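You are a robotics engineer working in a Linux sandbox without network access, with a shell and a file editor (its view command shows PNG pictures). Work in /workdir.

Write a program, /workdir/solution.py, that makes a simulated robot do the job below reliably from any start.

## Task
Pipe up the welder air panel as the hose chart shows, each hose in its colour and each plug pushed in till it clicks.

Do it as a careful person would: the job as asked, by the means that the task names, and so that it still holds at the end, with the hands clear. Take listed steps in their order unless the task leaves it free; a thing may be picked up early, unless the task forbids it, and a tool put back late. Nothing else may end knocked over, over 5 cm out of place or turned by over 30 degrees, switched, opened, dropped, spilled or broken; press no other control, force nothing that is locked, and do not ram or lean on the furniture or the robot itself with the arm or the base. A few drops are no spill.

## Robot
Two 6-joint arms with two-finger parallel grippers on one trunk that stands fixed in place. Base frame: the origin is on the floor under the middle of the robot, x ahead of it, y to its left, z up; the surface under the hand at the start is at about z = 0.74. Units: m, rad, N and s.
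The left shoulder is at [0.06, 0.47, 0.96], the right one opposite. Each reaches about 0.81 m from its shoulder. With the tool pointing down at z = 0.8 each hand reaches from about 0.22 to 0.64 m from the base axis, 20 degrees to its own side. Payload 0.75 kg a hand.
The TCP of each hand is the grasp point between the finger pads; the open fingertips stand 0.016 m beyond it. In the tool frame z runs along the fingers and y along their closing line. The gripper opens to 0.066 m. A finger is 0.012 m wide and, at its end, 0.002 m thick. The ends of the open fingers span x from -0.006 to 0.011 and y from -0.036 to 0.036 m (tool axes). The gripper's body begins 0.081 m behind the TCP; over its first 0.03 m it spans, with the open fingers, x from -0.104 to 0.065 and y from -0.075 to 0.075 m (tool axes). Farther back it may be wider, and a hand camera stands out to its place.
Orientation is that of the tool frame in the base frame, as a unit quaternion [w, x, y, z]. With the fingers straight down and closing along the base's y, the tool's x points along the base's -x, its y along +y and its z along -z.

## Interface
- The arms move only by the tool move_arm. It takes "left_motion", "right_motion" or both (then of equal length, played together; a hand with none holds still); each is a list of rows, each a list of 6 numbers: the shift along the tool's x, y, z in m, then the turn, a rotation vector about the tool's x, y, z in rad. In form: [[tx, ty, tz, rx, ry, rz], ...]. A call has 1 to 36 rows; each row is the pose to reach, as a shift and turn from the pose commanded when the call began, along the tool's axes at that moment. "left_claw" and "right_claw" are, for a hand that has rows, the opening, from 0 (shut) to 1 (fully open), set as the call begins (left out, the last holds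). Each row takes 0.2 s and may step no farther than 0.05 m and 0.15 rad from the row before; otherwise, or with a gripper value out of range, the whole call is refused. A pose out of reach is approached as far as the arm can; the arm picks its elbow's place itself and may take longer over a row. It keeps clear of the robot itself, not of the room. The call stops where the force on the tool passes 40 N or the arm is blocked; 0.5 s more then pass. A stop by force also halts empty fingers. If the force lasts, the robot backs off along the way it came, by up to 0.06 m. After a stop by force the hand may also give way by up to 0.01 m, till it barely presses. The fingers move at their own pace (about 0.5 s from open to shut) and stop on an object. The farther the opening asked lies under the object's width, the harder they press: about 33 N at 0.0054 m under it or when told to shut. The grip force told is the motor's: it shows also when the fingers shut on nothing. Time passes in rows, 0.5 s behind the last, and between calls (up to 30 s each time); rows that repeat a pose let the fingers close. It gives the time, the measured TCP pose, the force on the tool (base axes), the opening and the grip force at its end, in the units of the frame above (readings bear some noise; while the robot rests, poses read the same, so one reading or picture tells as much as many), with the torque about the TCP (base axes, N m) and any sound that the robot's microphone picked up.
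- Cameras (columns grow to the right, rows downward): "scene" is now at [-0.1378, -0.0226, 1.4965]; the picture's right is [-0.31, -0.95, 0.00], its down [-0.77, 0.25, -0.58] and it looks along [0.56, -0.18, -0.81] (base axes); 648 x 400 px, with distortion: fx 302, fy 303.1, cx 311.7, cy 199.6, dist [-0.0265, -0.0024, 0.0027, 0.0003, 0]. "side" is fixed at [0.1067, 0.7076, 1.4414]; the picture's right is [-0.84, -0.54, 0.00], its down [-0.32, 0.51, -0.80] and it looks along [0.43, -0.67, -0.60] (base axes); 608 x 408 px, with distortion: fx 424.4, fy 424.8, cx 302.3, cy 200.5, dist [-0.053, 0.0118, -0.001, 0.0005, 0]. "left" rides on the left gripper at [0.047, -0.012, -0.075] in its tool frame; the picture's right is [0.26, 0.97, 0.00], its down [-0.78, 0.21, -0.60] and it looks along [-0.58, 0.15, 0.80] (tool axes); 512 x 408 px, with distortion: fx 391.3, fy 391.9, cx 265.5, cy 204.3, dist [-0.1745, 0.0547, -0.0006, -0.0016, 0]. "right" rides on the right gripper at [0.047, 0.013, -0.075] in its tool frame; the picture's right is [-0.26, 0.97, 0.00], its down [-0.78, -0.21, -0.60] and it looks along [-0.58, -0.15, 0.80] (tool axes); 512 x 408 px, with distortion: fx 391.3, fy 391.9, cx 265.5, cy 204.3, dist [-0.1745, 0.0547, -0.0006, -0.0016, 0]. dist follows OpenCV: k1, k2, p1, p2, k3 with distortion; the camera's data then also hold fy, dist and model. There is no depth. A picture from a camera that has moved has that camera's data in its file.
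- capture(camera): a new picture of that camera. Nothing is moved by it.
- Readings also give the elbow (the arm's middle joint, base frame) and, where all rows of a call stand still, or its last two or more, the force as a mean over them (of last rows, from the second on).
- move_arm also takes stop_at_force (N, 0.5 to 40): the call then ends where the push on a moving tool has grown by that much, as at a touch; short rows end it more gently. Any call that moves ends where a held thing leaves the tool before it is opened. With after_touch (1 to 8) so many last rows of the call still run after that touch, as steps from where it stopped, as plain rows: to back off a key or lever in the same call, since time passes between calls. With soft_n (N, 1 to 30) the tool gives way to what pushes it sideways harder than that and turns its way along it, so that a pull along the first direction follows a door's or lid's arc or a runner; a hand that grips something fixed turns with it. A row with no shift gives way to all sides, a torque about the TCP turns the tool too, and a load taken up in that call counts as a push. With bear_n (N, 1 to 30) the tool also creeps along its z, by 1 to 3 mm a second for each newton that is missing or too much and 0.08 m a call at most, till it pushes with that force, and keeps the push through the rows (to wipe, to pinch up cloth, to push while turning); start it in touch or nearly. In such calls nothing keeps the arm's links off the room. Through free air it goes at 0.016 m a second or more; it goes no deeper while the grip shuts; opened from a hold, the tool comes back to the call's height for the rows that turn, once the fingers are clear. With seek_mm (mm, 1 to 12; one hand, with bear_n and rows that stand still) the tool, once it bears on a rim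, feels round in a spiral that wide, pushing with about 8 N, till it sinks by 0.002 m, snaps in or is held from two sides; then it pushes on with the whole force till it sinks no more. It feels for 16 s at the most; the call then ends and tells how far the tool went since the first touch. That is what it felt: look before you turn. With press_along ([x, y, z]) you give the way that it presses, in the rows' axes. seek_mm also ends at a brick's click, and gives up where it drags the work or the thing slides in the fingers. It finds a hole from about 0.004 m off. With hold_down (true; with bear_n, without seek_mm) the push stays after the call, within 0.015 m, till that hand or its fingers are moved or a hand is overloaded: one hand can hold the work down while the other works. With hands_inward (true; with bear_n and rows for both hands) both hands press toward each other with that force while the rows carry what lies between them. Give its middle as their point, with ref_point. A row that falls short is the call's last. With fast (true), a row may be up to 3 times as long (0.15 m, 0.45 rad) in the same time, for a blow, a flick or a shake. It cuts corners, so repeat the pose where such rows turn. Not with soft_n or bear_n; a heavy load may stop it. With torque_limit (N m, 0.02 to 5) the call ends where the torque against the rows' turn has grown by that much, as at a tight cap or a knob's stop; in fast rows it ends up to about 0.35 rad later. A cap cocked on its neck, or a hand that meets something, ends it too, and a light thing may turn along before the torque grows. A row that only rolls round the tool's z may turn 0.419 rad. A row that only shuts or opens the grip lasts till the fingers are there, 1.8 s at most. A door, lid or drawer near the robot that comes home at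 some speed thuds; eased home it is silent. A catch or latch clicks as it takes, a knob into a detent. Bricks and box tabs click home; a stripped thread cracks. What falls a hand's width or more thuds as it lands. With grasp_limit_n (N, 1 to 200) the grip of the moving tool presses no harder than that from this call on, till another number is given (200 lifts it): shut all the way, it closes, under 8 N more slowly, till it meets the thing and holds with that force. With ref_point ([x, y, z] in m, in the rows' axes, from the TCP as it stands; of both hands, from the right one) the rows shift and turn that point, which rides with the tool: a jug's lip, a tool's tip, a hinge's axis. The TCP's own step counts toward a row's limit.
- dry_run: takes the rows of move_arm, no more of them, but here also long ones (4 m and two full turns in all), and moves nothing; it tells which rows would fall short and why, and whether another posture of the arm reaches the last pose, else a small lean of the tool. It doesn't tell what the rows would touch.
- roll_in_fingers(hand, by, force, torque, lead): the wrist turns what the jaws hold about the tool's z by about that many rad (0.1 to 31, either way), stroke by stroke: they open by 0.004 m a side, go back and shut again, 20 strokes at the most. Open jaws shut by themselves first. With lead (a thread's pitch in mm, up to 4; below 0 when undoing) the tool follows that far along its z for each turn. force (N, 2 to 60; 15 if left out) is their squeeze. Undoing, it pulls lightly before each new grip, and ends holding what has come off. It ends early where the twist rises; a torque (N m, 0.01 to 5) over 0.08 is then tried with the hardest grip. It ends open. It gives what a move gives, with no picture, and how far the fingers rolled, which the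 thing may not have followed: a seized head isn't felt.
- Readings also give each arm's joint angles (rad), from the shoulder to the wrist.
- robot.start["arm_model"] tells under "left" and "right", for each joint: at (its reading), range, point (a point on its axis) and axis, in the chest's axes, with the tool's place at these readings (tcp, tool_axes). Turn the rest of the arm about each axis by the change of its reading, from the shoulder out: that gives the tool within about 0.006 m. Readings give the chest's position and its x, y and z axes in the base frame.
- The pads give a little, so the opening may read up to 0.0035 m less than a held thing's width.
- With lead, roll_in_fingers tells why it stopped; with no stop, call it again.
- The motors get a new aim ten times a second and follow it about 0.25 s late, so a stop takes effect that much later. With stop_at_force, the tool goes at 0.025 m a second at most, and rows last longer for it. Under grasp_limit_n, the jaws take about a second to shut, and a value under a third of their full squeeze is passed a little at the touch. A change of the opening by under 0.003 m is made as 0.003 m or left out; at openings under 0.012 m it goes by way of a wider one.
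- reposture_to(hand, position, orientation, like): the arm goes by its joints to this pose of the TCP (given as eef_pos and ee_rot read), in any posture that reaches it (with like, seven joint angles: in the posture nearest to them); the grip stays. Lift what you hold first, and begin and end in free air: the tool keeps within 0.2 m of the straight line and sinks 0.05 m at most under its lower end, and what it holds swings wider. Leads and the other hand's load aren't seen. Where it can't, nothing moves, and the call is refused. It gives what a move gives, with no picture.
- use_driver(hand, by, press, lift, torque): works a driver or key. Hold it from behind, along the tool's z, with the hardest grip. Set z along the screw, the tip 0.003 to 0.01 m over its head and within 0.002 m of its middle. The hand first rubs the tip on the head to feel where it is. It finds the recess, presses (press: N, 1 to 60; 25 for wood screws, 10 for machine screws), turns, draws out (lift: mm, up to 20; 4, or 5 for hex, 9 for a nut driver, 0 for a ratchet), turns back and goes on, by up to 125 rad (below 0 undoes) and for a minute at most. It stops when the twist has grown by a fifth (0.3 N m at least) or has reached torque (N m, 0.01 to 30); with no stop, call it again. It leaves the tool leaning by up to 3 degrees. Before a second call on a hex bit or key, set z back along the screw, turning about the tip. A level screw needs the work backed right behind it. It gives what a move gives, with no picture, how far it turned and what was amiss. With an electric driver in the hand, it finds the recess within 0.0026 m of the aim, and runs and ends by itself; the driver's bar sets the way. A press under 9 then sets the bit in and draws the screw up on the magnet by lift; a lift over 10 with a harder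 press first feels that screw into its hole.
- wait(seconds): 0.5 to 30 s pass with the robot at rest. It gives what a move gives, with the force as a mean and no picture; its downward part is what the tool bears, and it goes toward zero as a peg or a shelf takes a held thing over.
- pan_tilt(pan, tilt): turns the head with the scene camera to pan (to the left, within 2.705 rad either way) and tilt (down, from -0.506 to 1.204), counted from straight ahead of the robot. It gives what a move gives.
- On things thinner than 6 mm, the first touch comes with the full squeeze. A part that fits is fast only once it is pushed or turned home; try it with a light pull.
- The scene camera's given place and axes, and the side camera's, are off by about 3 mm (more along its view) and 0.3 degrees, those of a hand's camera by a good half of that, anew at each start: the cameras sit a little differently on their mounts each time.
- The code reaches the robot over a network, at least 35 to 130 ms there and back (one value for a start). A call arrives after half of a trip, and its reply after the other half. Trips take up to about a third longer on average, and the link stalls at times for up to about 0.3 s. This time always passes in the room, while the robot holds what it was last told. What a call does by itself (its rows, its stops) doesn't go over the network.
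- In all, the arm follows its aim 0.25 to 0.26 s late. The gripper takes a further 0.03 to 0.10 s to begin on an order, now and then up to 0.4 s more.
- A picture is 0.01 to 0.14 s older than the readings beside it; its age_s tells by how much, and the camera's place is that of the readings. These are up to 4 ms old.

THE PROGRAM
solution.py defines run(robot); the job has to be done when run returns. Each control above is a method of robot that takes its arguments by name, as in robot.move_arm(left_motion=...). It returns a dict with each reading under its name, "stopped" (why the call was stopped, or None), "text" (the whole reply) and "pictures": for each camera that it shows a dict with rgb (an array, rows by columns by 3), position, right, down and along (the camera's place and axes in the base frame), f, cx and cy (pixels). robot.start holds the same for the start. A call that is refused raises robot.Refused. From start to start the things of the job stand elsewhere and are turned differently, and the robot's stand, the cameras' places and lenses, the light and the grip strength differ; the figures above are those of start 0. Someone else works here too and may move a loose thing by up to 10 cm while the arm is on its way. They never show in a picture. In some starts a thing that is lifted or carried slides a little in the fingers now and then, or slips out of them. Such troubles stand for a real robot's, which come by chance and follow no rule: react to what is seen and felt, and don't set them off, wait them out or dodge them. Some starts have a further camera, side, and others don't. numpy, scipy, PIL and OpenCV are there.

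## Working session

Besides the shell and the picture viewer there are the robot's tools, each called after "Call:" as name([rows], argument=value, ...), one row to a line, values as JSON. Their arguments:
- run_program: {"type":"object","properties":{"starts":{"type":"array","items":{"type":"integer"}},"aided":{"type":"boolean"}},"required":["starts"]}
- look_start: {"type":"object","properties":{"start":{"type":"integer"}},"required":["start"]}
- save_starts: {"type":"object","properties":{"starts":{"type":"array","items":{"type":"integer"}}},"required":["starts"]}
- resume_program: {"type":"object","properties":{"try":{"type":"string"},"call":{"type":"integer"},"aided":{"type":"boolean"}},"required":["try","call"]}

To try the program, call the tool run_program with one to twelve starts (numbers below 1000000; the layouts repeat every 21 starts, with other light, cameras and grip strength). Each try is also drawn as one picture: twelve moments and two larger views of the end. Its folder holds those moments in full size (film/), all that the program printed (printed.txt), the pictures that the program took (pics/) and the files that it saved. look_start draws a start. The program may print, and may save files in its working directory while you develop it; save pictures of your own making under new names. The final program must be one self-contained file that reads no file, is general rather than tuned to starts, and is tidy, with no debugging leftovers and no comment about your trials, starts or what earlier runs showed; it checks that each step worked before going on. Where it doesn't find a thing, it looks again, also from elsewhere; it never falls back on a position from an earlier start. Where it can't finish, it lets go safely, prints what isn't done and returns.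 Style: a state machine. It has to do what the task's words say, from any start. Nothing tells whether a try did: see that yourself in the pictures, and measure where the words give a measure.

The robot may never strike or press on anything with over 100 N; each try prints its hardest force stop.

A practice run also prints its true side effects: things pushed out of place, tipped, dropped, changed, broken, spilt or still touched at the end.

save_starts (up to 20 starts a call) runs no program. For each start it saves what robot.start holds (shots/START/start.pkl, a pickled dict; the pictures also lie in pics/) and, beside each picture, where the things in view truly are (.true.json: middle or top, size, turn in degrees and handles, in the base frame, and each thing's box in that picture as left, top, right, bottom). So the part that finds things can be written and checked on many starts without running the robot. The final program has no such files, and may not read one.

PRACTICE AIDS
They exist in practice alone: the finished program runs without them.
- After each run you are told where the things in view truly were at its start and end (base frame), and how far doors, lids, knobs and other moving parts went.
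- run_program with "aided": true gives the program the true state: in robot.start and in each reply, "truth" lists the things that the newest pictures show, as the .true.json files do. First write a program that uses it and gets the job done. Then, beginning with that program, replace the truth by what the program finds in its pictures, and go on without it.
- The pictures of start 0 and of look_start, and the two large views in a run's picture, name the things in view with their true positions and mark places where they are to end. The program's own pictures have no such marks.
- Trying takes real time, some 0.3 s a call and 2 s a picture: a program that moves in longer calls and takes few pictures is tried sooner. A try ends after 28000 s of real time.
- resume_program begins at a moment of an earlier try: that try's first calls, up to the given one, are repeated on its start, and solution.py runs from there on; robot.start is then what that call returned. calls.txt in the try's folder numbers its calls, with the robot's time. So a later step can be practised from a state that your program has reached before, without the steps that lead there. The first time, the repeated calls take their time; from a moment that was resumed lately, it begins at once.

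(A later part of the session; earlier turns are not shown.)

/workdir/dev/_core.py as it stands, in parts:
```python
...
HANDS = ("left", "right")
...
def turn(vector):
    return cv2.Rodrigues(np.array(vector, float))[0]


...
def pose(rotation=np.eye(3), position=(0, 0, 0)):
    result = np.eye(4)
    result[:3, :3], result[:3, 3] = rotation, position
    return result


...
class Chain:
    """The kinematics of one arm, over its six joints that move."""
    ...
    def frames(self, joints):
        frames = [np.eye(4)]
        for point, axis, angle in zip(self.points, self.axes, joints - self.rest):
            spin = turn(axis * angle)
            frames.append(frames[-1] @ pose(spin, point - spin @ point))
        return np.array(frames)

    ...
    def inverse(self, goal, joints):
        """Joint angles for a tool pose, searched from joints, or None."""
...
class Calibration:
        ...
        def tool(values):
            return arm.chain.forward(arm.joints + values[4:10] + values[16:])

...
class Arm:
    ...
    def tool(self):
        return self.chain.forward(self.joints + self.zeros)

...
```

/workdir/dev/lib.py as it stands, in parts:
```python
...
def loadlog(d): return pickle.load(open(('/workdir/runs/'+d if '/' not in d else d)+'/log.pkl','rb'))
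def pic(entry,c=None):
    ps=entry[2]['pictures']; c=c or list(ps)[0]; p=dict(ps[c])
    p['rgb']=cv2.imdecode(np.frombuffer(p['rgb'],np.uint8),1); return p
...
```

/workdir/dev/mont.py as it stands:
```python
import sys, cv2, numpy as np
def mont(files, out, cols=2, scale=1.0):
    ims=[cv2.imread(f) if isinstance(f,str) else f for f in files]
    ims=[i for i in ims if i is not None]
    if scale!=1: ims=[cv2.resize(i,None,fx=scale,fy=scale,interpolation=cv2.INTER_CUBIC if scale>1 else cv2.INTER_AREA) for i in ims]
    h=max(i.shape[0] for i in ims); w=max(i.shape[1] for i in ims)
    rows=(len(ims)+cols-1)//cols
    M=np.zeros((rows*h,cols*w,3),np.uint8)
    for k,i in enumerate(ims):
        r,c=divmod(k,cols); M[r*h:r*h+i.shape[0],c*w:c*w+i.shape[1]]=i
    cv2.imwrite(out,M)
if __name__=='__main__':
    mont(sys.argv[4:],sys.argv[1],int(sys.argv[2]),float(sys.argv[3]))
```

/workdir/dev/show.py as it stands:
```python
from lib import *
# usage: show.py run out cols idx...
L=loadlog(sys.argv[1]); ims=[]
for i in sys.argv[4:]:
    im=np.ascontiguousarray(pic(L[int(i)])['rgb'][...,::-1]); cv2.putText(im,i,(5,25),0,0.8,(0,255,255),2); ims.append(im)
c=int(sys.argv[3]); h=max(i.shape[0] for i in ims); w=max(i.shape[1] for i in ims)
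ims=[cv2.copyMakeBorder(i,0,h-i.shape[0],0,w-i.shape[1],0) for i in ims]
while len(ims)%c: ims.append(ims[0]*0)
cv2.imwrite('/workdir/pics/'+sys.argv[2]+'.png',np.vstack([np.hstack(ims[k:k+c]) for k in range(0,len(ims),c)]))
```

View /workdir/pics/a.png

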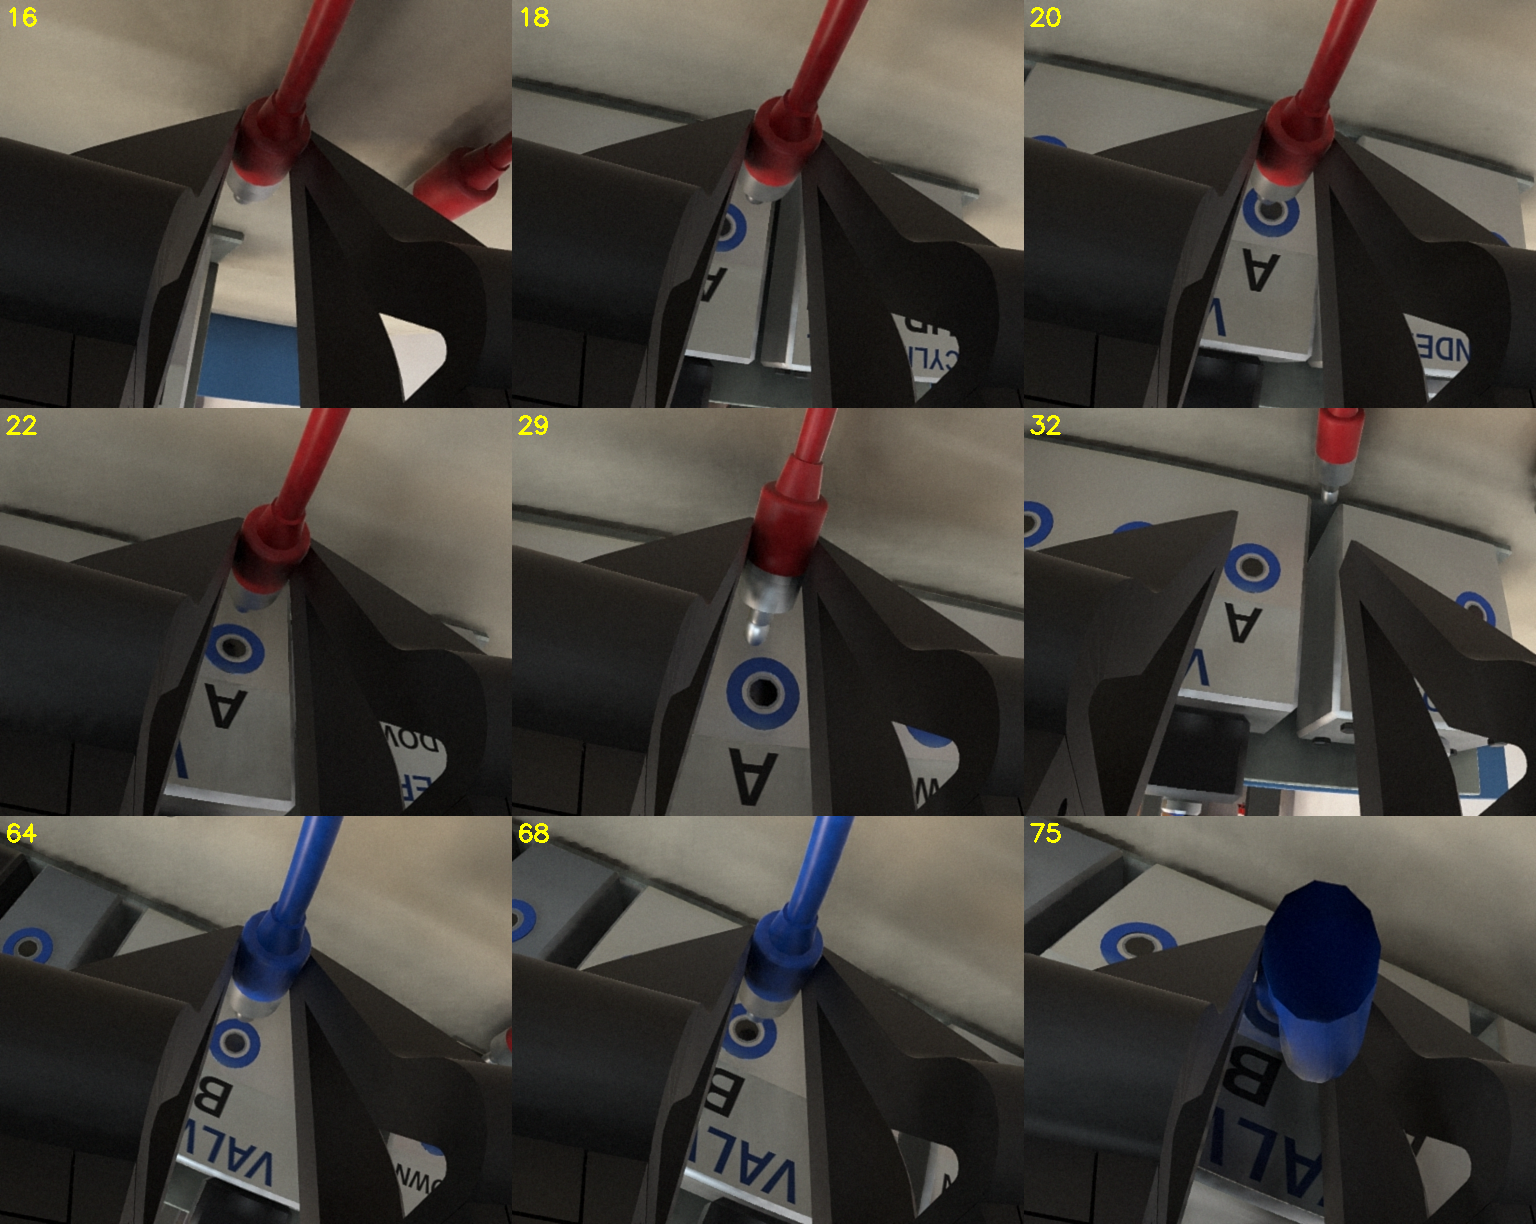

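```bash
cd /workdir/dev; python show.py 004_start1 a 3 118 125 128 144 146 150 152 182 186; grep -n "snap\|first touch" ../runs/004_start*/trace.txt | cut -c1-330; sed -n '/JOB right 14/,/JOB right 13/p' ../runs/004_start1/trace.txt | grep -A1 "move r" | tail -24 | cut -c1-170
```

```text
../runs/004_start1/trace.txt:75:  #48 move_arm  the left tool went since the first touch: [0.0021, -0.0053, -0.0014]
../runs/004_start1/trace.txt:147:  #94 move_arm  the left tool went since the first touch: [0.0011, 0.0057, -0.0024]
../runs/004_start1/trace.txt:227:  #145 move_arm  the right tool went since the first touch: [0.0132, -0.0003, -0.0059] | heard: snap | stopped in row 2 (right hand): it sank and bears again, or is held from two sides; the commanded pose is now the measured one
../runs/004_start1/trace.txt:301:  #193 move_arm  the right tool went since the first touch: [0.0006, -0.0003, 0.0027]
../runs/004_start13/trace.txt:76:  #49 move_arm  the left tool went since the first touch: [0.0167, 0.0091, 0.0038] | stopped in row 2 (left hand): the force on the tool passed its limit at 41 N (the readings are from after the stop); the commanded pose is now the measured one
../runs/004_start13/trace.txt:206:  #131 move_arm  the right tool went since the first touch: [0.0006, 0.0004, 0.0023]
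../runs/004_start13/trace.txt:280:  #178 move_arm  the right tool went since the first touch: [0.0049, 0.0008, 0.0021]
   move r [ 0.491 -0.311  0.804] err [-2.1  0.4 -1.1] q [ 3  0  2  9  5 -1] way [-1  1 -1  1  1 -1] F [-6.2 -3.   1.5] t 149.1
  #116 capture right 
--
   move r [ 0.498 -0.311  0.804] err [-0.  -0.2 -1.2] q [-1  3  0  2 -2 -6] way [-1  1 -1  1  1 -1] F [-6.9 -2.5  2.4] t 150.1
  #118 capture right 
--
   move r [ 0.507 -0.311  0.803] err [-0.4  0.2 -0.5] q [ -3   1  -4  43   2 -11] way [-1  1 -1 -1 -1  1] F [-7.4 -2.2  1.6] t 151.3
   tip [ 3.4 -0.7 -1. ] 0.0143
   move r [ 0.515 -0.311  0.803] err [-6.2 -1.1 -7.9] q [  4  11   7  15   9 -17] way [-1  1 -1 -1  1 -1] F [-15.1  -3.4   6.4] t 152.5
   tip [ 5.6 -1.1 -8.9] 0.0145
   move r [ 0.521 -0.311  0.803] err [-10.8  -0.7 -10.6] q [  5  10  14  42  12 -28] way [-1  0 -1  1  0 -1] F [-24.5  -5.8   7. ] t 153.9
   tip [  6.7  -1.1 -12.2] 0.0145
   move r [ 0.526 -0.311  0.803] err [-14.8  -0.7 -11.5] q [13  6 24 19 20  3] way [-1  0 -1 -1 -1  1] F [-32.9  -7.    6.5] t 155.5
   tip [  7.7  -1.5 -13.3] 0.0146
   move r [ 0.531 -0.311  0.803] err [-13.8  -0.9 -15. ] q [ 12  17  18  10  19 -10] way [-1  1 -1  0 -1 -1] F [-28.6  -4.5  12.8] t 157.3
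   tip [ 13.6  -1.  -16.9] 0.0146
   move r [ 0.536 -0.312  0.803] err [-18.8  -0.9 -14.6] q [ 13   6  34  29  17 -13] way [-1 -1 -1  1 -1 -1] F [-31.2  -7.1  -3.2] t 159.4
   tip [ 13.5  -1.4 -16.8] 0.0146
--
   move r [ 0.516 -0.312  0.789] err [16.2 -0.3  9.7] q [-15   1 -30 -18 -18  11] way [0 0 0 0 0 0] F [-1.3 -0.2 -2.6] t 160.9
   move r [ 0.503 -0.313  0.849] err [ -3.8  -0.9 -10. ] q [ 0 18  4  9  0 -2] way [ 1 -1  1  1  1 -1] F [ 7.3  3.1 -5.1] t 162.0
  #128 capture right 
   move r [ 0.36  -0.281  0.93 ] err [-0.9 -0.7  1. ] q [ 3 -6  4 -5  0  1] way [ 1 -1 -1  1  1 -1] F [ 1.1 -0.4 -5.1] t 163.9
  #130 capture right 
```

View /workdir/pics/a.png

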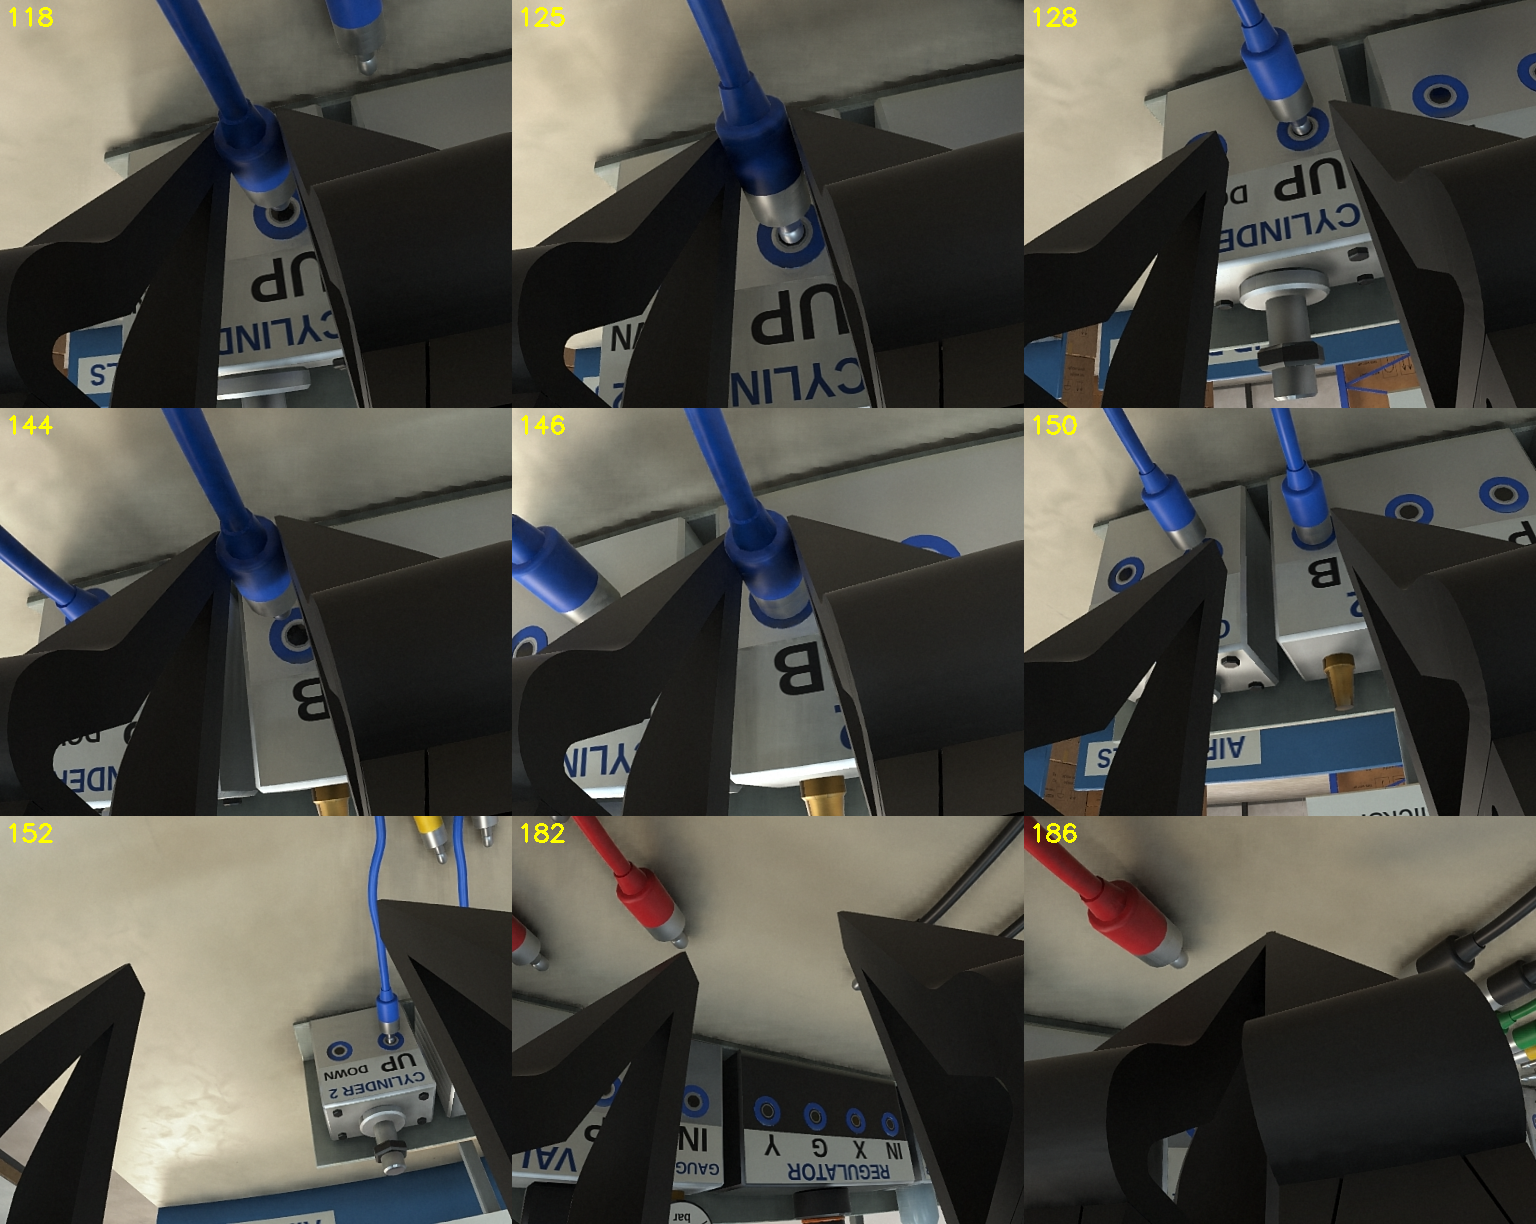

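```bash
cd /workdir/dev; cat > k1.py <<'E'
from lib import *
def qpose(r,h):
    w,x,y,z=r[h+'_ee_rot']; return pose(Rotation.from_quat([x,y,z,w]).as_matrix(),r[h+'_eef_pos'])
def jac(ch,q):
    fr=ch.frames(q); tool=fr[-1]@ch.tool
    axes=np.einsum("jab,jb->ja",fr[:-1,:3,:3],ch.axes); pts=np.einsum("jab,jb->ja",fr[:-1,:3,:3],ch.points)+fr[:-1,:3,3]
    return np.vstack([np.cross(axes,tool[:3,3]-pts).T,axes.T])
def rows(run):
    L=loadlog(run); st=L[0][2]; out={h:[] for h in HANDS}
    for h in HANDS:
        ch=Chain(st['arm_model'][h],st); aim=qpose(st,h); ok=True; qprev=None
        for i,(n,kw,r) in enumerate(L):
            if n=='reposture_to' and kw['hand']==h:
                w,x,y,z=kw['orientation']; aim=pose(Rotation.from_quat([x,y,z,w]).as_matrix(),kw['position']); ok=True
            elif n=='move_arm' and h+'_motion' in kw:
                s=np.array(kw[h+'_motion'][-1]); aim=aim@pose(turn(s[3:]),s[:3])
                if 'reach' in r['text'] or 'bear_n' in kw or r['stopped']: ok=False
                if 'now the measured' in r['text']: aim=qpose(r,h); ok=False
            else: continue
            q=ch.inverse(qpose(r,h),np.array(r[h+'_joint angles'])[ch.used])
            if ok and q is not None:
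                qc=ch.inverse(aim,q); tau=jac(ch,q).T@np.append(r[h+'_ft_force'],r[h+'_wrist_torque'])
                if qc is not None: out[h].append((i,q,qc-q,tau,q-(qprev if qprev is not None else q)))
            qprev=q
    return out
if __name__=='__main__':
  for run in ['004_start1','004_start13','003_start0','003_start5']:
    o=rows(run)
    for h in HANDS:
        if len(o[h])<5: continue
        D=np.array([x[2] for x in o[h]]); T=np.array([x[3] for x in o[h]]); Q=np.array([x[1] for x in o[h]])
        print(run,h,len(D))
        for j in range(6):
            A=np.column_stack([D[:,j],np.ones(len(D))]); c,*_=np.linalg.lstsq(A,-T[:,j],rcond=None)
            print('   j',j+1,'K %.1f off %.2f res %.3f'%(c[0],c[1],np.std(A@c+T[:,j])),'range',np.round(1000*D[:,j].min()),np.round(1000*D[:,j].max()))
E
python k1.py; python - <<'E'
import sys; sys.path.insert(0,'/workdir/dev')
from lib import *
L=loadlog('004_start1'); print(L[145][2]['text']); print(L[145][1])
print([ (L[i][2].get('right_gripper_force'),L[i][2].get('right_finger_gap')) for i in range(110,127)])
L=loadlog('004_start13'); print([ (L[i][2].get('left_gripper_force'),L[i][2].get('left_finger_gap')) for i in range(14,27)])
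E
```

```text
004_start1 left 46
   j 1 K 133.5 off 0.02 res 0.819 range -34.0 14.0
   j 2 K 77.6 off 0.62 res 1.637 range -48.0 10.0
   j 3 K 302.8 off 1.25 res 1.546 range -47.0 9.0
   j 4 K 26.8 off -0.15 res 0.473 range -35.0 25.0
   j 5 K 118.6 off -0.73 res 1.349 range -29.0 17.0
   j 6 K 0.6 off -0.01 res 0.065 range -26.0 27.0
004_start1 right 39
   j 1 K 83.1 off 0.04 res 0.537 range -17.0 13.0
   j 2 K 63.8 off 0.87 res 1.355 range -47.0 1.0
   j 3 K 294.0 off 1.29 res 1.467 range -42.0 12.0
   j 4 K 2.0 off -0.14 res 0.336 range -155.0 37.0
   j 5 K 124.1 off -0.29 res 1.012 range -25.0 14.0
   j 6 K -0.4 off -0.01 res 0.071 range -40.0 151.0
004_start13 left 51
   j 1 K 108.6 off 0.04 res 0.623 range -27.0 12.0
   j 2 K 57.5 off 0.65 res 1.574 range -53.0 13.0
   j 3 K 225.8 off 0.73 res 1.783 range -37.0 12.0
   j 4 K 29.1 off -0.15 res 0.414 range -35.0 24.0
   j 5 K 113.0 off -0.79 res 1.401 range -27.0 21.0
   j 6 K 3.5 off -0.01 res 0.092 range -24.0 19.0
004_start13 right 36
   j 1 K 59.2 off 0.08 res 0.562 range -13.0 14.0
   j 2 K 36.0 off 0.13 res 1.294 range -51.0 5.0
   j 3 K 312.1 off 1.29 res 2.077 range -31.0 11.0
   j 4 K 0.1 off 0.23 res 0.499 range -45.0 635.0
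   j 5 K 128.7 off -0.62 res 1.439 range -42.0 14.0
   j 6 K -0.0 off 0.01 res 0.083 range -640.0 36.0
003_start0 left 10
   j 1 K -11.2 off 0.27 res 0.620 range -4.0 10.0
   j 2 K -9.0 off -0.42 res 0.940 range -30.0 11.0
   j 3 K 243.5 off -1.17 res 2.572 range -12.0 13.0
   j 4 K 21.8 off 0.17 res 0.158 range -17.0 0.0
   j 5 K 91.2 off -0.52 res 1.922 range -15.0 9.0
   j 6 K 2.6 off -0.03 res 0.041 range 4.0 16.0
003_start0 right 10
   j 1 K 51.4 off 0.26 res 0.511 range -9.0 4.0
   j 2 K -1.6 off -0.16 res 0.864 range -32.0 16.0
   j 3 K 246.6 off -0.96 res 2.045 range -21.0 14.0
   j 4 K 15.8 off 0.04 res 0.182 range -19.0 5.0
   j 5 K -15.2 off -0.74 res 1.978 range -12.0 6.0
   j 6 K -1.4 off 0.02 res 0.035 range -14.0 11.0
003_start5 left 10
   j 1 K -18.9 off 0.43 res 0.494 range -2.0 12.0
   j 2 K -3.4 off -0.47 res 0.607 range -28.0 18.0
   j 3 K 249.0 off -0.18 res 1.560 range -20.0 10.0
   j 4 K 8.0 off 0.07 res 0.147 range -38.0 2.0
   j 5 K -97.8 off -0.83 res 1.781 range -8.0 7.0
   j 6 K -1.5 off 0.02 res 0.048 range -2.0 36.0
003_start5 right 10
   j 1 K 129.2 off 0.09 res 0.345 range -5.0 7.0
   j 2 K 1.2 off -0.22 res 0.629 range -27.0 12.0
   j 3 K 217.6 off -0.78 res 1.828 range -14.0 12.0
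   j 4 K 10.1 off -0.07 res 0.144 range -7.0 12.0
   j 5 K 44.2 off -0.42 res 1.526 range -16.0 3.0
   j 6 K -2.2 off 0.01 res 0.040 range -13.0 15.0
clock: 184.6
left_eef_pos: [0.2988, 0.4751, 0.9654]
left_ee_rot: [-0.006, -0.017, 1.0, 0.006]
left_ft_force: [0.6, 0.3, 1.1]
left_mean force: [1.06, 0.19, -0.57]
left_wrist_torque: [-0.03, 0.21, 0.02]
left_finger_gap: 0.0304
left_gripper_force: 0.0
left_joint angles: [-0.012, -0.333, 0.0, 2.238, -0.012, 1.251, 0.024]
left_elbow: [0.0181, 0.47, 1.263]
right_eef_pos: [0.5232, -0.2518, 0.8019]
right_ee_rot: [0.235, -0.013, 0.972, 0.006]
right_ft_force: [-2.7, -1.1, 3.8]
right_mean force: [-16.26, -5.41, 2.74]
right_wrist_torque: [0.15, -0.16, 0.06]
right_finger_gap: 0.0145
right_gripper_force: 33.0
right_joint angles: [0.524, 0.557, 0.0, 1.761, -0.511, 0.449, 0.916]
right_elbow: [0.2409, -0.3661, 1.183]
right joints allow a turn about the tool's z of: [2.094, -4.014]
the right tool went since the first touch: [0.0132, -0.0003, -0.0059]
chest position: [-0.0001, 0.0, 0.9599]
chest axes: [[1.0, 0.0001, 0.0002], [-0.0001, 1.0, 0.0], [-0.0002, 0.0, 1.0]]
head pan, tilt: [0.0, 0.78]
heard: snap
stops so far: 1, the hardest at 40 N
stopped in row 2 (right hand): it sank and bears again, or is held from two sides; the commanded pose is now the measured one
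{'bear_n': 25, 'seek_mm': 4, 'press_along': [-0.8580551548244847, -0.04179755227156712, 0.5118538032517035], 'right_motion': [[0.0, 0.0, -5.551115123125783e-17, -2.7351185836295724e-18, 3.5478606375612236e-17, 2.8753135417886053e-18], [0.0, 0.0, -5.551115123125783e-17, -2.7351185836295724e-18, 3.5478606375612236e-17, 2.8753135417886053e-18]]}
[(0.1, 0.0396), (32.6, 0.0145), (None, None), (33.6, 0.0144), (None, None), (33.7, 0.0144), (None, None), (33.1, 0.0144), (None, None), (32.2, 0.0143), (33.5, 0.0145), (32.6, 0.0145), (33.0, 0.0146), (32.9, 0.0146), (33.2, 0.0146), (None, None), (0.0, 0.0296)]
[(0.1, 0.0398), (32.7, 0.0146), (None, None), (33.0, 0.0146), (None, None), (32.9, 0.0146), (None, None), (33.2, 0.0146), (None, None), (33.3, 0.0146), (33.3, 0.0146), (32.4, 0.0146), (32.7, 0.0146)]
```

```bash
cd /workdir; cut -c1-170 runs/004_start13/trace.txt | grep -v "capture" | grep "JOB\|held\|tip\|move_arm\|fail" | head -120
```

```text
JOB left 2 red [0.4594 0.2631 0.7475] yaw 5 pitch 2 s 0.97
   held [-1.3  0.8 -0.5] [0.5 1.9] score 0.81 found 0.96 rings 0
   held [ 2.   1.1 -0.2] [-1.9 19.2] score 0.83 found 0.70 rings 1
   tip [-29.9  -0.3   5.8]
   held [ 2.2  1.  -0.1] [-2.1 21.2] score 0.82 found 0.65 rings 1
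   tip [-14.   -1.   -0.3]
   held [1.9 1.3 0. ] [-1.5 20.7] score 0.82 found 0.68 rings 1
   tip [-5.1  1.5 -0.5]
   tip [ 5.6 -0.8 -0.3] 0.0146
   tip [  5.9   1.3 -11.9] 0.0146
   tip [  5.9   0.  -12.3] 0.0146
   tip [  6.2  -2.7 -18.4] 0.0146
   tip [16.5 -5.4 -6.6] 0.0154
   tip [19.9 -3.8 -9.8] 0.0149
JOB left 1 red [0.4724 0.2896 0.7476] yaw 35 pitch 2 s 0.98
   held [ 0.1  0.9 -0.2] [0.2 1.7] score 0.76 found 0.76 rings 0
   held [ 3.1  1.  -0.2] [-2.1 16.5] score 0.82 found 0.64 rings 1
   tip [-27.9   1.1   3.6]
   held [3.2 1.3 0.1] [-1.4 19.4] score 0.81 found 0.59 rings 1
   tip [-14.9   0.2  -0.6]
   held [3.3 1.3 0.3] [-1.6 20.4] score 0.81 found 0.65 rings 1
   tip [-5.1 -0.6 -1. ]
  #49 move_arm  the left tool went since the first touch: [0.0167, 0.0091, 0.0038] | stopped in row 2 (left hand): the force on the tool passed its limit at 41 N (the rea
   tip [22.   6.3 -1.7] [ 3.3 -2.6  4.4] 59.6 0.0149
JOB left 3 blue [0.4828 0.1237 0.7475] yaw -7 pitch 2 s 0.94
   held [-1.5 -2.1  2. ] [0.3 1.6] score 0.90 found 0.95 rings 1
   held [ 3.   0.2 13.1] [-0.2 -5. ] score 0.29 found 0.64 rings 1
   tip [-27.1   2.3   7.7]
   held [-7.2 -0.9 11.6] [ -0.3 -22.7] score 0.15 found 0.43 rings 0
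   tip [-24.3  -5.3 -11.2]
   held [2.5 4.4 6.9] [ -0.9 -13.4] score 0.25 found 0.48 rings 0
   tip [ 4.8  4.  -1.1]
   tip [ 2.3  1.3 -6.6] 0.0122
   tip [  6.1   1.7 -13.7] 0.0122
   tip [  7.7   0.  -12.4] 0.0118
   tip [  9.6  -1.1 -10.8] 0.012
   tip [ 14.2  -2.  -16.1] 0.011
   tip [ 14.6  -2.1 -16.9] 0.0108
JOB left 0 blue [0.4828 0.1237 0.7475] yaw -7 pitch 2 s 0.94
failed ValueError('min() iterable argument is empty')
JOB right 14 blue [ 0.4633 -0.4757  0.7479] yaw 32 pitch 3 s 0.97
   held [ 5.1 -0.9  0.5] [ 0.4 17.1] score 0.77 found 0.63 rings 1
  #99 move_arm  right hand out of reach, approached as far as the arm can: row 7 (row 7: the arm can't take that pose from this posture; short by 0.007 m and 0.035 rad)
   held [ 3.5 -0.3  1. ] [ 3.8 15. ] score 0.72 found 0.74 rings 0
   tip [-51.3 -10.4  23. ]
   held [ 2.2 -0.1  1.2] [ 4.4 11.4] score 0.75 found 0.74 rings 0
   tip [-39.3  -8.3  19.1]
   held [ 2.4 -0.3  1.1] [ 2.7 10.4] score 0.74 found 0.71 rings 0
   tip [-29.8  -7.8  17.4]
   tip [-26.1  -6.7  17.9] 0.0146
   tip [-22.1  -7.3  10.1] 0.0146
   tip [-15.2  -5.6  11.3] 0.0146
   tip [-11.2  -5.8   9.5] 0.0146
   tip [-5.  -5.1 10.7] 0.0146
   tip [-1.8 -4.1 10. ] 0.0146
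JOB right 13 blue [ 0.5198 -0.4183  0.748 ] yaw 12 pitch 1 s 0.90
   held [-0.5 -0.2 -0.1] [0.1 0.5] score -0.20 found 0.00 rings 0
   held [-4.6  1.3 -2.9] [-1.5 13.3] score 0.14 found 0.32 rings 0
   tip [-71.5 -14.6  15.4]
   held [-0.3  0.3 -0.1] [-0.1  0.7] score 0.17 found 0.04 rings 0
   tip [-45.6  -8.1   8.9]
   held [ -4.6  -1.2 -17. ] [-0.6 30.1] score 0.06 found 0.20 rings 1
   tip [-46.1 -11.   10.8]
  #131 move_arm  the right tool went since the first touch: [0.0006, 0.0004, 0.0023]
   tip [20.1  2.1  8.4] [-8.9 -1.4 -7.8] 178.2 0.0
JOB right 15 red [ 0.5121 -0.2636  0.7477] yaw 5 pitch 1 s 0.90
   held [0.4 0.2 1.1] [0.1 3. ] score 0.69 found 0.88 rings 1
   held [ 4.2 -0.5  1.1] [ 2.5 23.1] score 0.70 found 0.62 rings 2
   tip [-27.8   0.6  11.9]
   held [ 1.7 -1.1  3.5] [-0.5 31.4] score 0.75 found 0.41 rings 0
   tip [-13.2  -7.5   7.4]
   held [ 1.6 -1.   2.4] [ 1.5 22.1] score 0.76 found 0.48 rings 0
   tip [-5.8 -0.4 -5.4]
   tip [-2.6  0.  -8.1] 0.0144
   tip [  5.1  -0.7 -12.2] 0.0144
   tip [ 5.2  1.2 -9. ] 0.0144
   tip [  5.6   1.6 -17.3] 0.0144
   tip [  9.5   0.2 -12.4] 0.0144
   tip [ 15.5   0.3 -18.5] 0.0146
JOB right 12 red [ 0.4609 -0.3182  0.7482] yaw 46 pitch -2 s 0.93
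   held [ 3.6 -0.2  2.6] [ 0.6 12.6] score 0.13 found 0.24 rings 1
   held [-0.8 -0.4 -0.9] [-0.2 10.1] score 0.09 found 0.44 rings 1
   tip [-28.   -3.2   2.4]
  #174 move_arm  right hand out of reach, approached as far as the arm can: row 1 (row 1: the arm can't take that pose from this posture; short by 0.007 m and 0.087 rad)
   held [ 0.7 -2.2 -2.3] [0.2 7.2] score 0.09 found 0.44 rings 1
   tip [-25.5  -4.5  -0.7]
  #176 move_arm  right hand out of reach, approached as far as the arm can: row 1 (row 1: the arm can't take that pose from this posture; short by 0.01 m and 0.14 rad)
   held [-1.4 -0.7 -1.1] [-1.5  6.4] score 0.10 found 0.36 rings 1
   tip [-27.3  -4.1   0.3]
  #178 move_arm  the right tool went since the first touch: [0.0049, 0.0008, 0.0021]
   tip [-0.8 -2.7 -2.9] [-11.3   3.3  -8. ] 244.4 0.0122
```

```bash
cd /workdir; cat src/b_plug.py; cat src/b_panel.py
```

```text
# ---------------------------------------------------------------- the plugs

def probe_table():
    """Points on and beside a plug as (along, lean, spread, sideways, part).

    A point lies at along + lean * c + spread * |c| on the axis, c being the cotangent of the
    angle between the axis and the line of sight.
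    """
    rows = []
    for side in (-6, -3, 0, 3, 6):
        height = np.sqrt(64 - side ** 2)
        rows += [(-17.5 * (1 - f), height * f, -height * (1 - f), side, 0) for f in (0.1, 0.37, 0.63, 0.9)]
        rows += [(along, height, 0, side, 1) for along in (2, 5.5, 9)]
    for sign in (-1, 1):
        rows += [(along, 0, 0, 10 * sign, 2) for along in (-16, -11, -6, -1)]
        rows += [(along, 0, -3, 7.3 * sign, 3) for along in (-20.5, -24)]
        rows += [(along, 0, -3, 1.2 * sign, 4) for along in (-22, -26, -30)]
    rows = np.array(rows)
    return rows[:, :4].T * MM, rows[:, 4] == np.arange(5)[:, None]


PROBES, PROBE_PARTS = probe_table()


def plug_score(view, colour, seams, axes):
    """For each pose, how well the picture shows a plug there: 1 is a perfect match."""
    sight = unit(seams - view.eye)
    cosine = np.clip((sight * axes).sum(-1, keepdims=True), -0.95, 0.95)
    cot = cosine / np.sqrt(1 - cosine ** 2)
    along = PROBES[0] + PROBES[1] * cot + PROBES[2] * np.abs(cot)
    sideways = unit(np.cross(sight, axes))
    pixels = view.project(seams[:, None] + along[..., None] * axes[:, None] + PROBES[3][:, None] * sideways[:, None])
    seen = view.visible(pixels).astype(np.float32)
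    unseen = np.array([0.4, 0.6, 0.2, 0.2, 0.7], np.float32)
    counts = PROBE_PARTS.sum(1)
    share = ((sample(view.colour(colour), pixels) * seen) @ PROBE_PARTS.T + ((1 - seen) @ PROBE_PARTS.T) * unseen) / counts
    return share @ [1.0, -0.6, -0.6, -0.25, 0.3] - 0.3


def climb(view, colour, build, values, spans, rounds=4):
    """Searches the parameters of build(values) -> (seams, axes) for the best plug_score."""
    draws = np.random.default_rng(0).uniform(-1, 1, (rounds, 300, len(values)))
    draws[:, 0] = 0
    for k in range(rounds):
        trials = values + draws[k] * spans * 0.55 ** k
        scores = plug_score(view, colour, *build(trials))
        values = trials[scores.argmax()]
    seams, axes = build(values[None])
    return Plug(colour, seams[0], axes[0], scores.max())


def outline(plug, eye):
    """Points on a plug's outline, the way out of it at each, and whether its colour ends there."""
    sight = unit(plug.seam - eye)
    cosine = np.clip(sight @ plug.axis, -0.97, 0.97)
    sine, facing = np.sqrt(1 - cosine ** 2), np.sign(cosine)
    sideways = unit(np.cross(sight, plug.axis))
    near = unit(cosine * plug.axis - sight)
    forward = unit(plug.axis - cosine * sight)
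    rows = []

    def flank(stations, radius, coloured):
        rows.extend((plug.at(along * MM) + sign * radius * MM * sideways, sign * sideways, coloured)
                    for along in stations for sign in (-1, 1))

    def rim(along, radius, half, way, degrees, coloured):
        for angle in np.radians(degrees):
            point = plug.at(along * MM) + radius * MM * (half * np.cos(angle) * near + np.sin(angle) * sideways)
            bulge = way * half * cosine * np.sin(angle)
            rows.append((point, unit(way * np.cos(angle) * forward + bulge * sideways), coloured))

    flank(np.arange(-15, 0, 2), 8, True)
    flank(np.arange(2, 11, 2), 8, False)
    rim(0, 8, 1, 1, np.arange(-70, 71, 10), True)
    rim(-17.6, 7.6, -facing, -1, (-70, -60, -50, 50, 60, 70), True)
    rim(11.7, 7.7, facing, 1, (-65, -50, -35, 35, 50, 65), False)
    for along, radius in ((-22, 4.3), (-25, 3.7), (-29, 3)):
        if (-17.6 - along) * sine > 6.6 * abs(cosine) + 1:
            flank([along], radius, True)
    if 11 * sine > 7 * abs(cosine):
        flank([22.5], 3.2, False)
    for angle in np.radians(np.arange(-60, 61, 20)):
        out = np.cos(angle) * forward + np.sin(angle) * sideways
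        if 13 * sine + 3 * np.cos(angle) > 7.7 * abs(cosine) + 1:
            rows.append((plug.at(TIP - 3 * MM) + 3 * MM * out, out, False))
    return [np.array(column) for column in zip(*rows)]


def fit_plug(view, plug, axes, middle, slack):
    """Fits a plug's outline to the picture's edges.

    The plug is expected at middle, pointing along the first of axes; slack tells how far off it may
    be along the three axes and in its turn about the second and third. Its score is kept, and
    the share of its outline that was found is given as well.
    """
    def build(values):
        return Plug(plug.colour, middle + axes @ values[:3], axes @ heading(values[4], values[3]), plug.score)

    local = axes.T @ plug.axis
    values = np.append(axes.T @ (plug.seam - middle), [np.arcsin(local[2]), np.arctan2(local[1], local[0])])
    pixel = np.linalg.norm(plug.seam - view.eye) / view.focal[0]
    found = 0.0
    for reach in (2.5, 1.8, 1.2, 0.9):
        now = build(values)
        points, outward, coloured = outline(now, view.eye)
        starts = view.project(points)
        normals = unit(view.project(points + MM * outward) - starts)
        span = reach * MM / pixel + 1
        steps = np.arange(-span - 2, span + 2.01, 0.5)
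        pixels = starts[:, None] + steps[:, None] * normals[:, None]
        rgb = ndimage.gaussian_filter1d(sample(view.rgb, pixels), 1.6, axis=1, order=1)
        strength = np.linalg.norm(rgb, axis=2)
        share = sample(view.colour(plug.colour), pixels)
        drop = np.clip(np.roll(share, 4, 1) - np.roll(share, -4, 1), 0, 0.5) * 2
        strength[coloured] *= (0.1 + drop)[coloured]
        best = (strength * np.exp(-0.5 * (steps / span) ** 2))[:, 4:-4].argmax(1) + 4
        rows = np.arange(len(points))
        peak = strength[rows[:, None], best[:, None] + np.arange(-2, 3)] ** 2
        offsets = steps[best] + 0.5 * (peak @ np.arange(-2, 3)) / (peak.sum(1) + 1e-12)
        seen = view.visible(starts) & view.visible(starts + 3 * normals)
        weights = seen * np.minimum(strength[rows, best] / 0.02, 1) * np.where(coloured, 1, 0.7)
        body = (points - now.seam) @ upright(now.axis)

        def misses(trial):
            moved = build(trial)
            spin = turn(np.cross(now.axis, moved.axis)) @ upright(now.axis)
            return ((view.project(moved.seam + body @ spin.T) - starts) * normals).sum(1) - offsets

        slopes, first = jacobian(misses, values), values
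        for _ in range(6):
            miss = slopes @ (values - first) - offsets
            trust = weights / (1 + (miss / (0.5 + 0.2 * reach * MM / pixel)) ** 2) ** 2
            pull = 1 / np.array(slack) ** 2 / (1 + (values / slack / 2) ** 2)
            values = values - np.linalg.solve((slopes.T * trust) @ slopes + np.diag(pull),
                                              slopes.T @ (trust * miss) + pull * values)
        found = np.sum((np.abs(miss) < 1 + 0.25 * MM / pixel) & (weights > 0.3)) / max(seen.sum(), 25)
    return build(values), found


def sleeve_spots(view, colour):
    """Pixels in the middle of patches of this colour that are about as thick as a sleeve."""
    inside = ((view.colour(colour) > 0.5) & (view.open > 0)).astype(np.uint8)
    inside = cv2.morphologyEx(inside, cv2.MORPH_CLOSE, np.ones((3, 3), np.uint8))
    depth = cv2.GaussianBlur(cv2.distanceTransform(inside, cv2.DIST_L2, 5), (0, 0), 1.0)
    rows, columns = np.nonzero((depth == ndimage.maximum_filter(depth, 9)) & (depth > 1))
    pixels = np.column_stack([columns, rows]).astype(float)
    sink = -view.rays(pixels)[:, 2]
    distance = (view.eye[2] - TABLE_Z - PLUG_RADIUS) / np.maximum(sink, 1e-3)
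    thickness = depth[rows, columns] * distance / view.focal[0]
    kept = []
    for k in np.argsort(-thickness):
        apart = all(np.linalg.norm(pixels[k] - pixels[j]) > 1.2 * depth[rows[j], columns[j]] for j in kept)
        if apart and 3.8 * MM < thickness[k] < 22 * MM and distance[k] < 1.5:
            kept.append(k)
    return pixels[kept]


def find_plugs(view, colour, panel):
    """The loose plugs of this colour that the picture shows on the bench, the surest first."""
    plugs = []
    for pixel in sleeve_spots(view, colour):
        ray = view.rays(pixel)
        ground = view.on_plane(pixel, UP * (TABLE_Z + PLUG_RADIUS), UP)
        if not (-0.45 < panel.local(ground)[0] < 0.02 and abs(ground[1]) < 0.7):
            continue

        def build(trials):
            axes = heading(trials[:, 3], trials[:, 4])
            middles = ground + np.outer(trials[:, 2] / ray[2], ray) + trials[:, :2] @ np.eye(3)[:2]
            return middles - SLEEVE_END / 2 * axes, axes

        trials = np.array([(dx, dy, 0, yaw, 0) for yaw in np.radians(np.arange(0, 360, 12))
                           for dx in (-3 * MM, 0, 3 * MM) for dy in (-3 * MM, 0, 3 * MM)])
        scores = plug_score(view, colour, *build(trials))
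        if scores.max() < 0.3:
            continue
        plug = climb(view, colour, build, trials[scores.argmax()], [4 * MM, 4 * MM, 6 * MM, 0.25, 0.12])
        if plug.score < 0.5:
            continue
        level = unit(plug.axis * [1, 1, 0])
        plug, found = fit_plug(view, plug, upright(level), np.append(plug.seam[:2], TABLE_Z + PLUG_RADIUS),
                               [0.02, 0.02, 2 * MM, 0.06, 0.3])
        plug.score = 0.5 * (plug_score(view, colour, plug.seam[None], plug.axis[None])[0] + found)
        plugs.append(plug)
    kept = []
    for plug in sorted(plugs, key=lambda plug: -plug.score):
        if plug.score > 0.5 and all(np.linalg.norm(plug.at(-9 * MM) - other.at(-9 * MM)) > 14 * MM for other in kept):
            kept.append(plug)
    return kept


# ---------------------------------------------------------------- the panel

def find_panel(view):
    """The panel's (x, y, yaw, z) from its row of blue rings in a head picture, or None."""
    blue = (view.rgb[..., 2] - view.rgb[..., :2].mean(2)) / (view.rgb.mean(2) + 0.1)
    xs, ys = np.arange(0.3, 0.85, 2 * MM), np.arange(-0.7, 0.7, 2 * MM)
    z = TABLE_Z + PORT_HEIGHT
    plane = np.stack(np.broadcast_arrays(xs[:, None], ys[None], z), -1)
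    flat = sample(np.minimum(blue, 0.5), view.project(plane))
    spots = ndimage.gaussian_filter(flat, 3) - ndimage.gaussian_filter(flat, 8)

    def rings(x, y, yaw):
        x, y, yaw = (np.asarray(value)[..., None] for value in (x, y, yaw))
        cells = np.stack([y + np.cos(yaw) * Panel.SIDEWAYS - ys[0], x - np.sin(yaw) * Panel.SIDEWAYS - xs[0]], -1)
        return sample(spots, cells / (2 * MM))

    best, spans = np.array([0.56, 0.0, 0.0]), np.array([0.16, 0.24, 0.3])
    for counts, cap in (((55, 81, 41), 0.04), ((9, 9, 9), 0.2), ((9, 9, 9), 0.2)):
        grid = np.meshgrid(*[middle + span * np.linspace(-1, 1, n) for middle, span, n in zip(best, spans, counts)])
        score = np.minimum(rings(*grid), cap).sum(-1)
        best = np.array([values.flat[score.argmax()] for values in grid])
        spans = 3 * spans / counts
    return np.append(best, z) if np.sum(rings(*best) > 0.02) >= 13 else None


def spot_rings(view, panel):
    """Blue rings on the panel's face, as (sideways, upward) from its middle."""
    across = panel.local(view.eye)[1] + np.arange(-0.3, 0.3, MM)
    rise = np.arange(-0.06, 0.06, MM)
    pixels = view.project(panel.middle + across[None, :, None] * panel.left + rise[:, None, None] * UP)
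    blue = sample(view.colour("blue"), pixels) * view.visible(pixels)
    radius = np.hypot(*np.mgrid[-16:17, -16:17])
    parts = [(radius > 6.5) & (radius < 9.5), radius < 4, (radius > 12.5) & (radius < 15)]
    band, hole, outside = (cv2.filter2D(blue, -1, part.astype(np.float32) / part.sum()) for part in parts)
    score = band - hole - 2 * outside
    rows, columns = np.nonzero((score == ndimage.maximum_filter(score, 21)) & (score > 0.45))
    return np.column_stack([across[columns], rise[rows]])


def measure_ring(view, panel, centre):
    """Fits a circle to the rim of the ring near centre.

    Gives the ring's middle as (column, row, log of its distance) with the covariance of that, or None.
    """
    angles = np.linspace(0, 2 * np.pi, 48, endpoint=False)
    around = np.column_stack([np.cos(angles), np.sin(angles)])
    face = panel.frame[:3, 1:3].T
    radii = np.arange(7, 15, 0.2) * MM
    pixels = view.project(centre + radii[None, :, None] * (around @ face)[:, None])
    rgb = sample(view.rgb, pixels)
    slope = -ndimage.gaussian_filter1d(rgb[..., 2] - rgb[..., :2].mean(-1), 2, axis=1, order=1)
    share = sample(view.colour("blue"), pixels)
    slope *= (np.roll(share, 6, 1) > 0.4) & (np.roll(share, -6, 1) < 0.4)
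    rim = slope[:, 6:-6].argmax(1) + 6
    spokes = np.arange(len(angles))
    near = np.maximum(slope[spokes[:, None], rim[:, None] + np.arange(-3, 4)], 0) ** 2
    found = (near[:, 3] > 0) & view.visible(pixels[spokes, rim])
    if found.sum() < 16:
        return None
    reach = radii[rim] + 0.2 * MM * (near @ np.arange(-3, 4)) / (near.sum(1) + 1e-12)
    points = (around * reach[:, None])[found]

    middles = np.mgrid[-12:13, -12:13].reshape(2, -1).T * 0.25 * MM
    misses = np.linalg.norm(points[None] - middles[:, None], axis=2) - RING_RADIUS
    circle = np.append(middles[np.minimum(np.abs(misses), 0.6 * MM).sum(1).argmin()], RING_RADIUS)
    distance = np.linalg.norm(centre - view.eye)
    pixel = distance / view.focal[0]
    for limit in (0.8 * MM, 0.5 * MM, 0.3 * MM):
        miss = np.linalg.norm(points - circle[:2], axis=1) - circle[2]
        good = np.abs(miss) < limit + 0.5 * pixel
        if good.sum() < 16:
            return None
        slopes = np.column_stack([unit(points - circle[:2]), np.ones(len(points))])[good]
        spread = np.linalg.inv(slopes.T @ slopes + np.diag([0, 0, 1.0]) + 1e-6 * np.eye(3))
        circle += spread @ (slopes.T @ miss[good] + [0, 0, RING_RADIUS - circle[2]])

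    def reading(values):
        middle = centre + values[:2] @ face
        return np.append(view.project(middle), np.log(np.linalg.norm(middle - view.eye) * RING_RADIUS / values[2]))

    change = jacobian(reading, circle)
    floor = np.diag([0.4, 0.4, 0.01 + 0.3 * pixel / RING_RADIUS]) ** 2
    return reading(circle), change @ spread @ change.T * pixel ** 2 + floor


def jacobian(function, values, step=1e-5):
    base = function(values)
    return np.column_stack([(function(values + step * axis) - base) / step for axis in np.eye(len(values))])
```

```bash
cd /workdir/dev; cat > z1.py <<'E'
from lib import *
L=loadlog('004_start1'); M=loadlog('004_start13')
ims=[]
for l,i in ((L,18),(L,22),(L,29),(L,68),(L,118),(L,125),(L,146),(M,18)):
    im=pic(l[i])['rgb'][...,::-1][70:260,205:325].astype(np.float32)/255
    im=(np.clip(im*1.3,0,1)**0.75*255).astype(np.uint8)
    ims.append(cv2.resize(im,None,fx=3.2,fy=3.2,interpolation=cv2.INTER_CUBIC))
mont(ims,'../pics/a.png',4)
E
python z1.py
```

```text
(no output)
```

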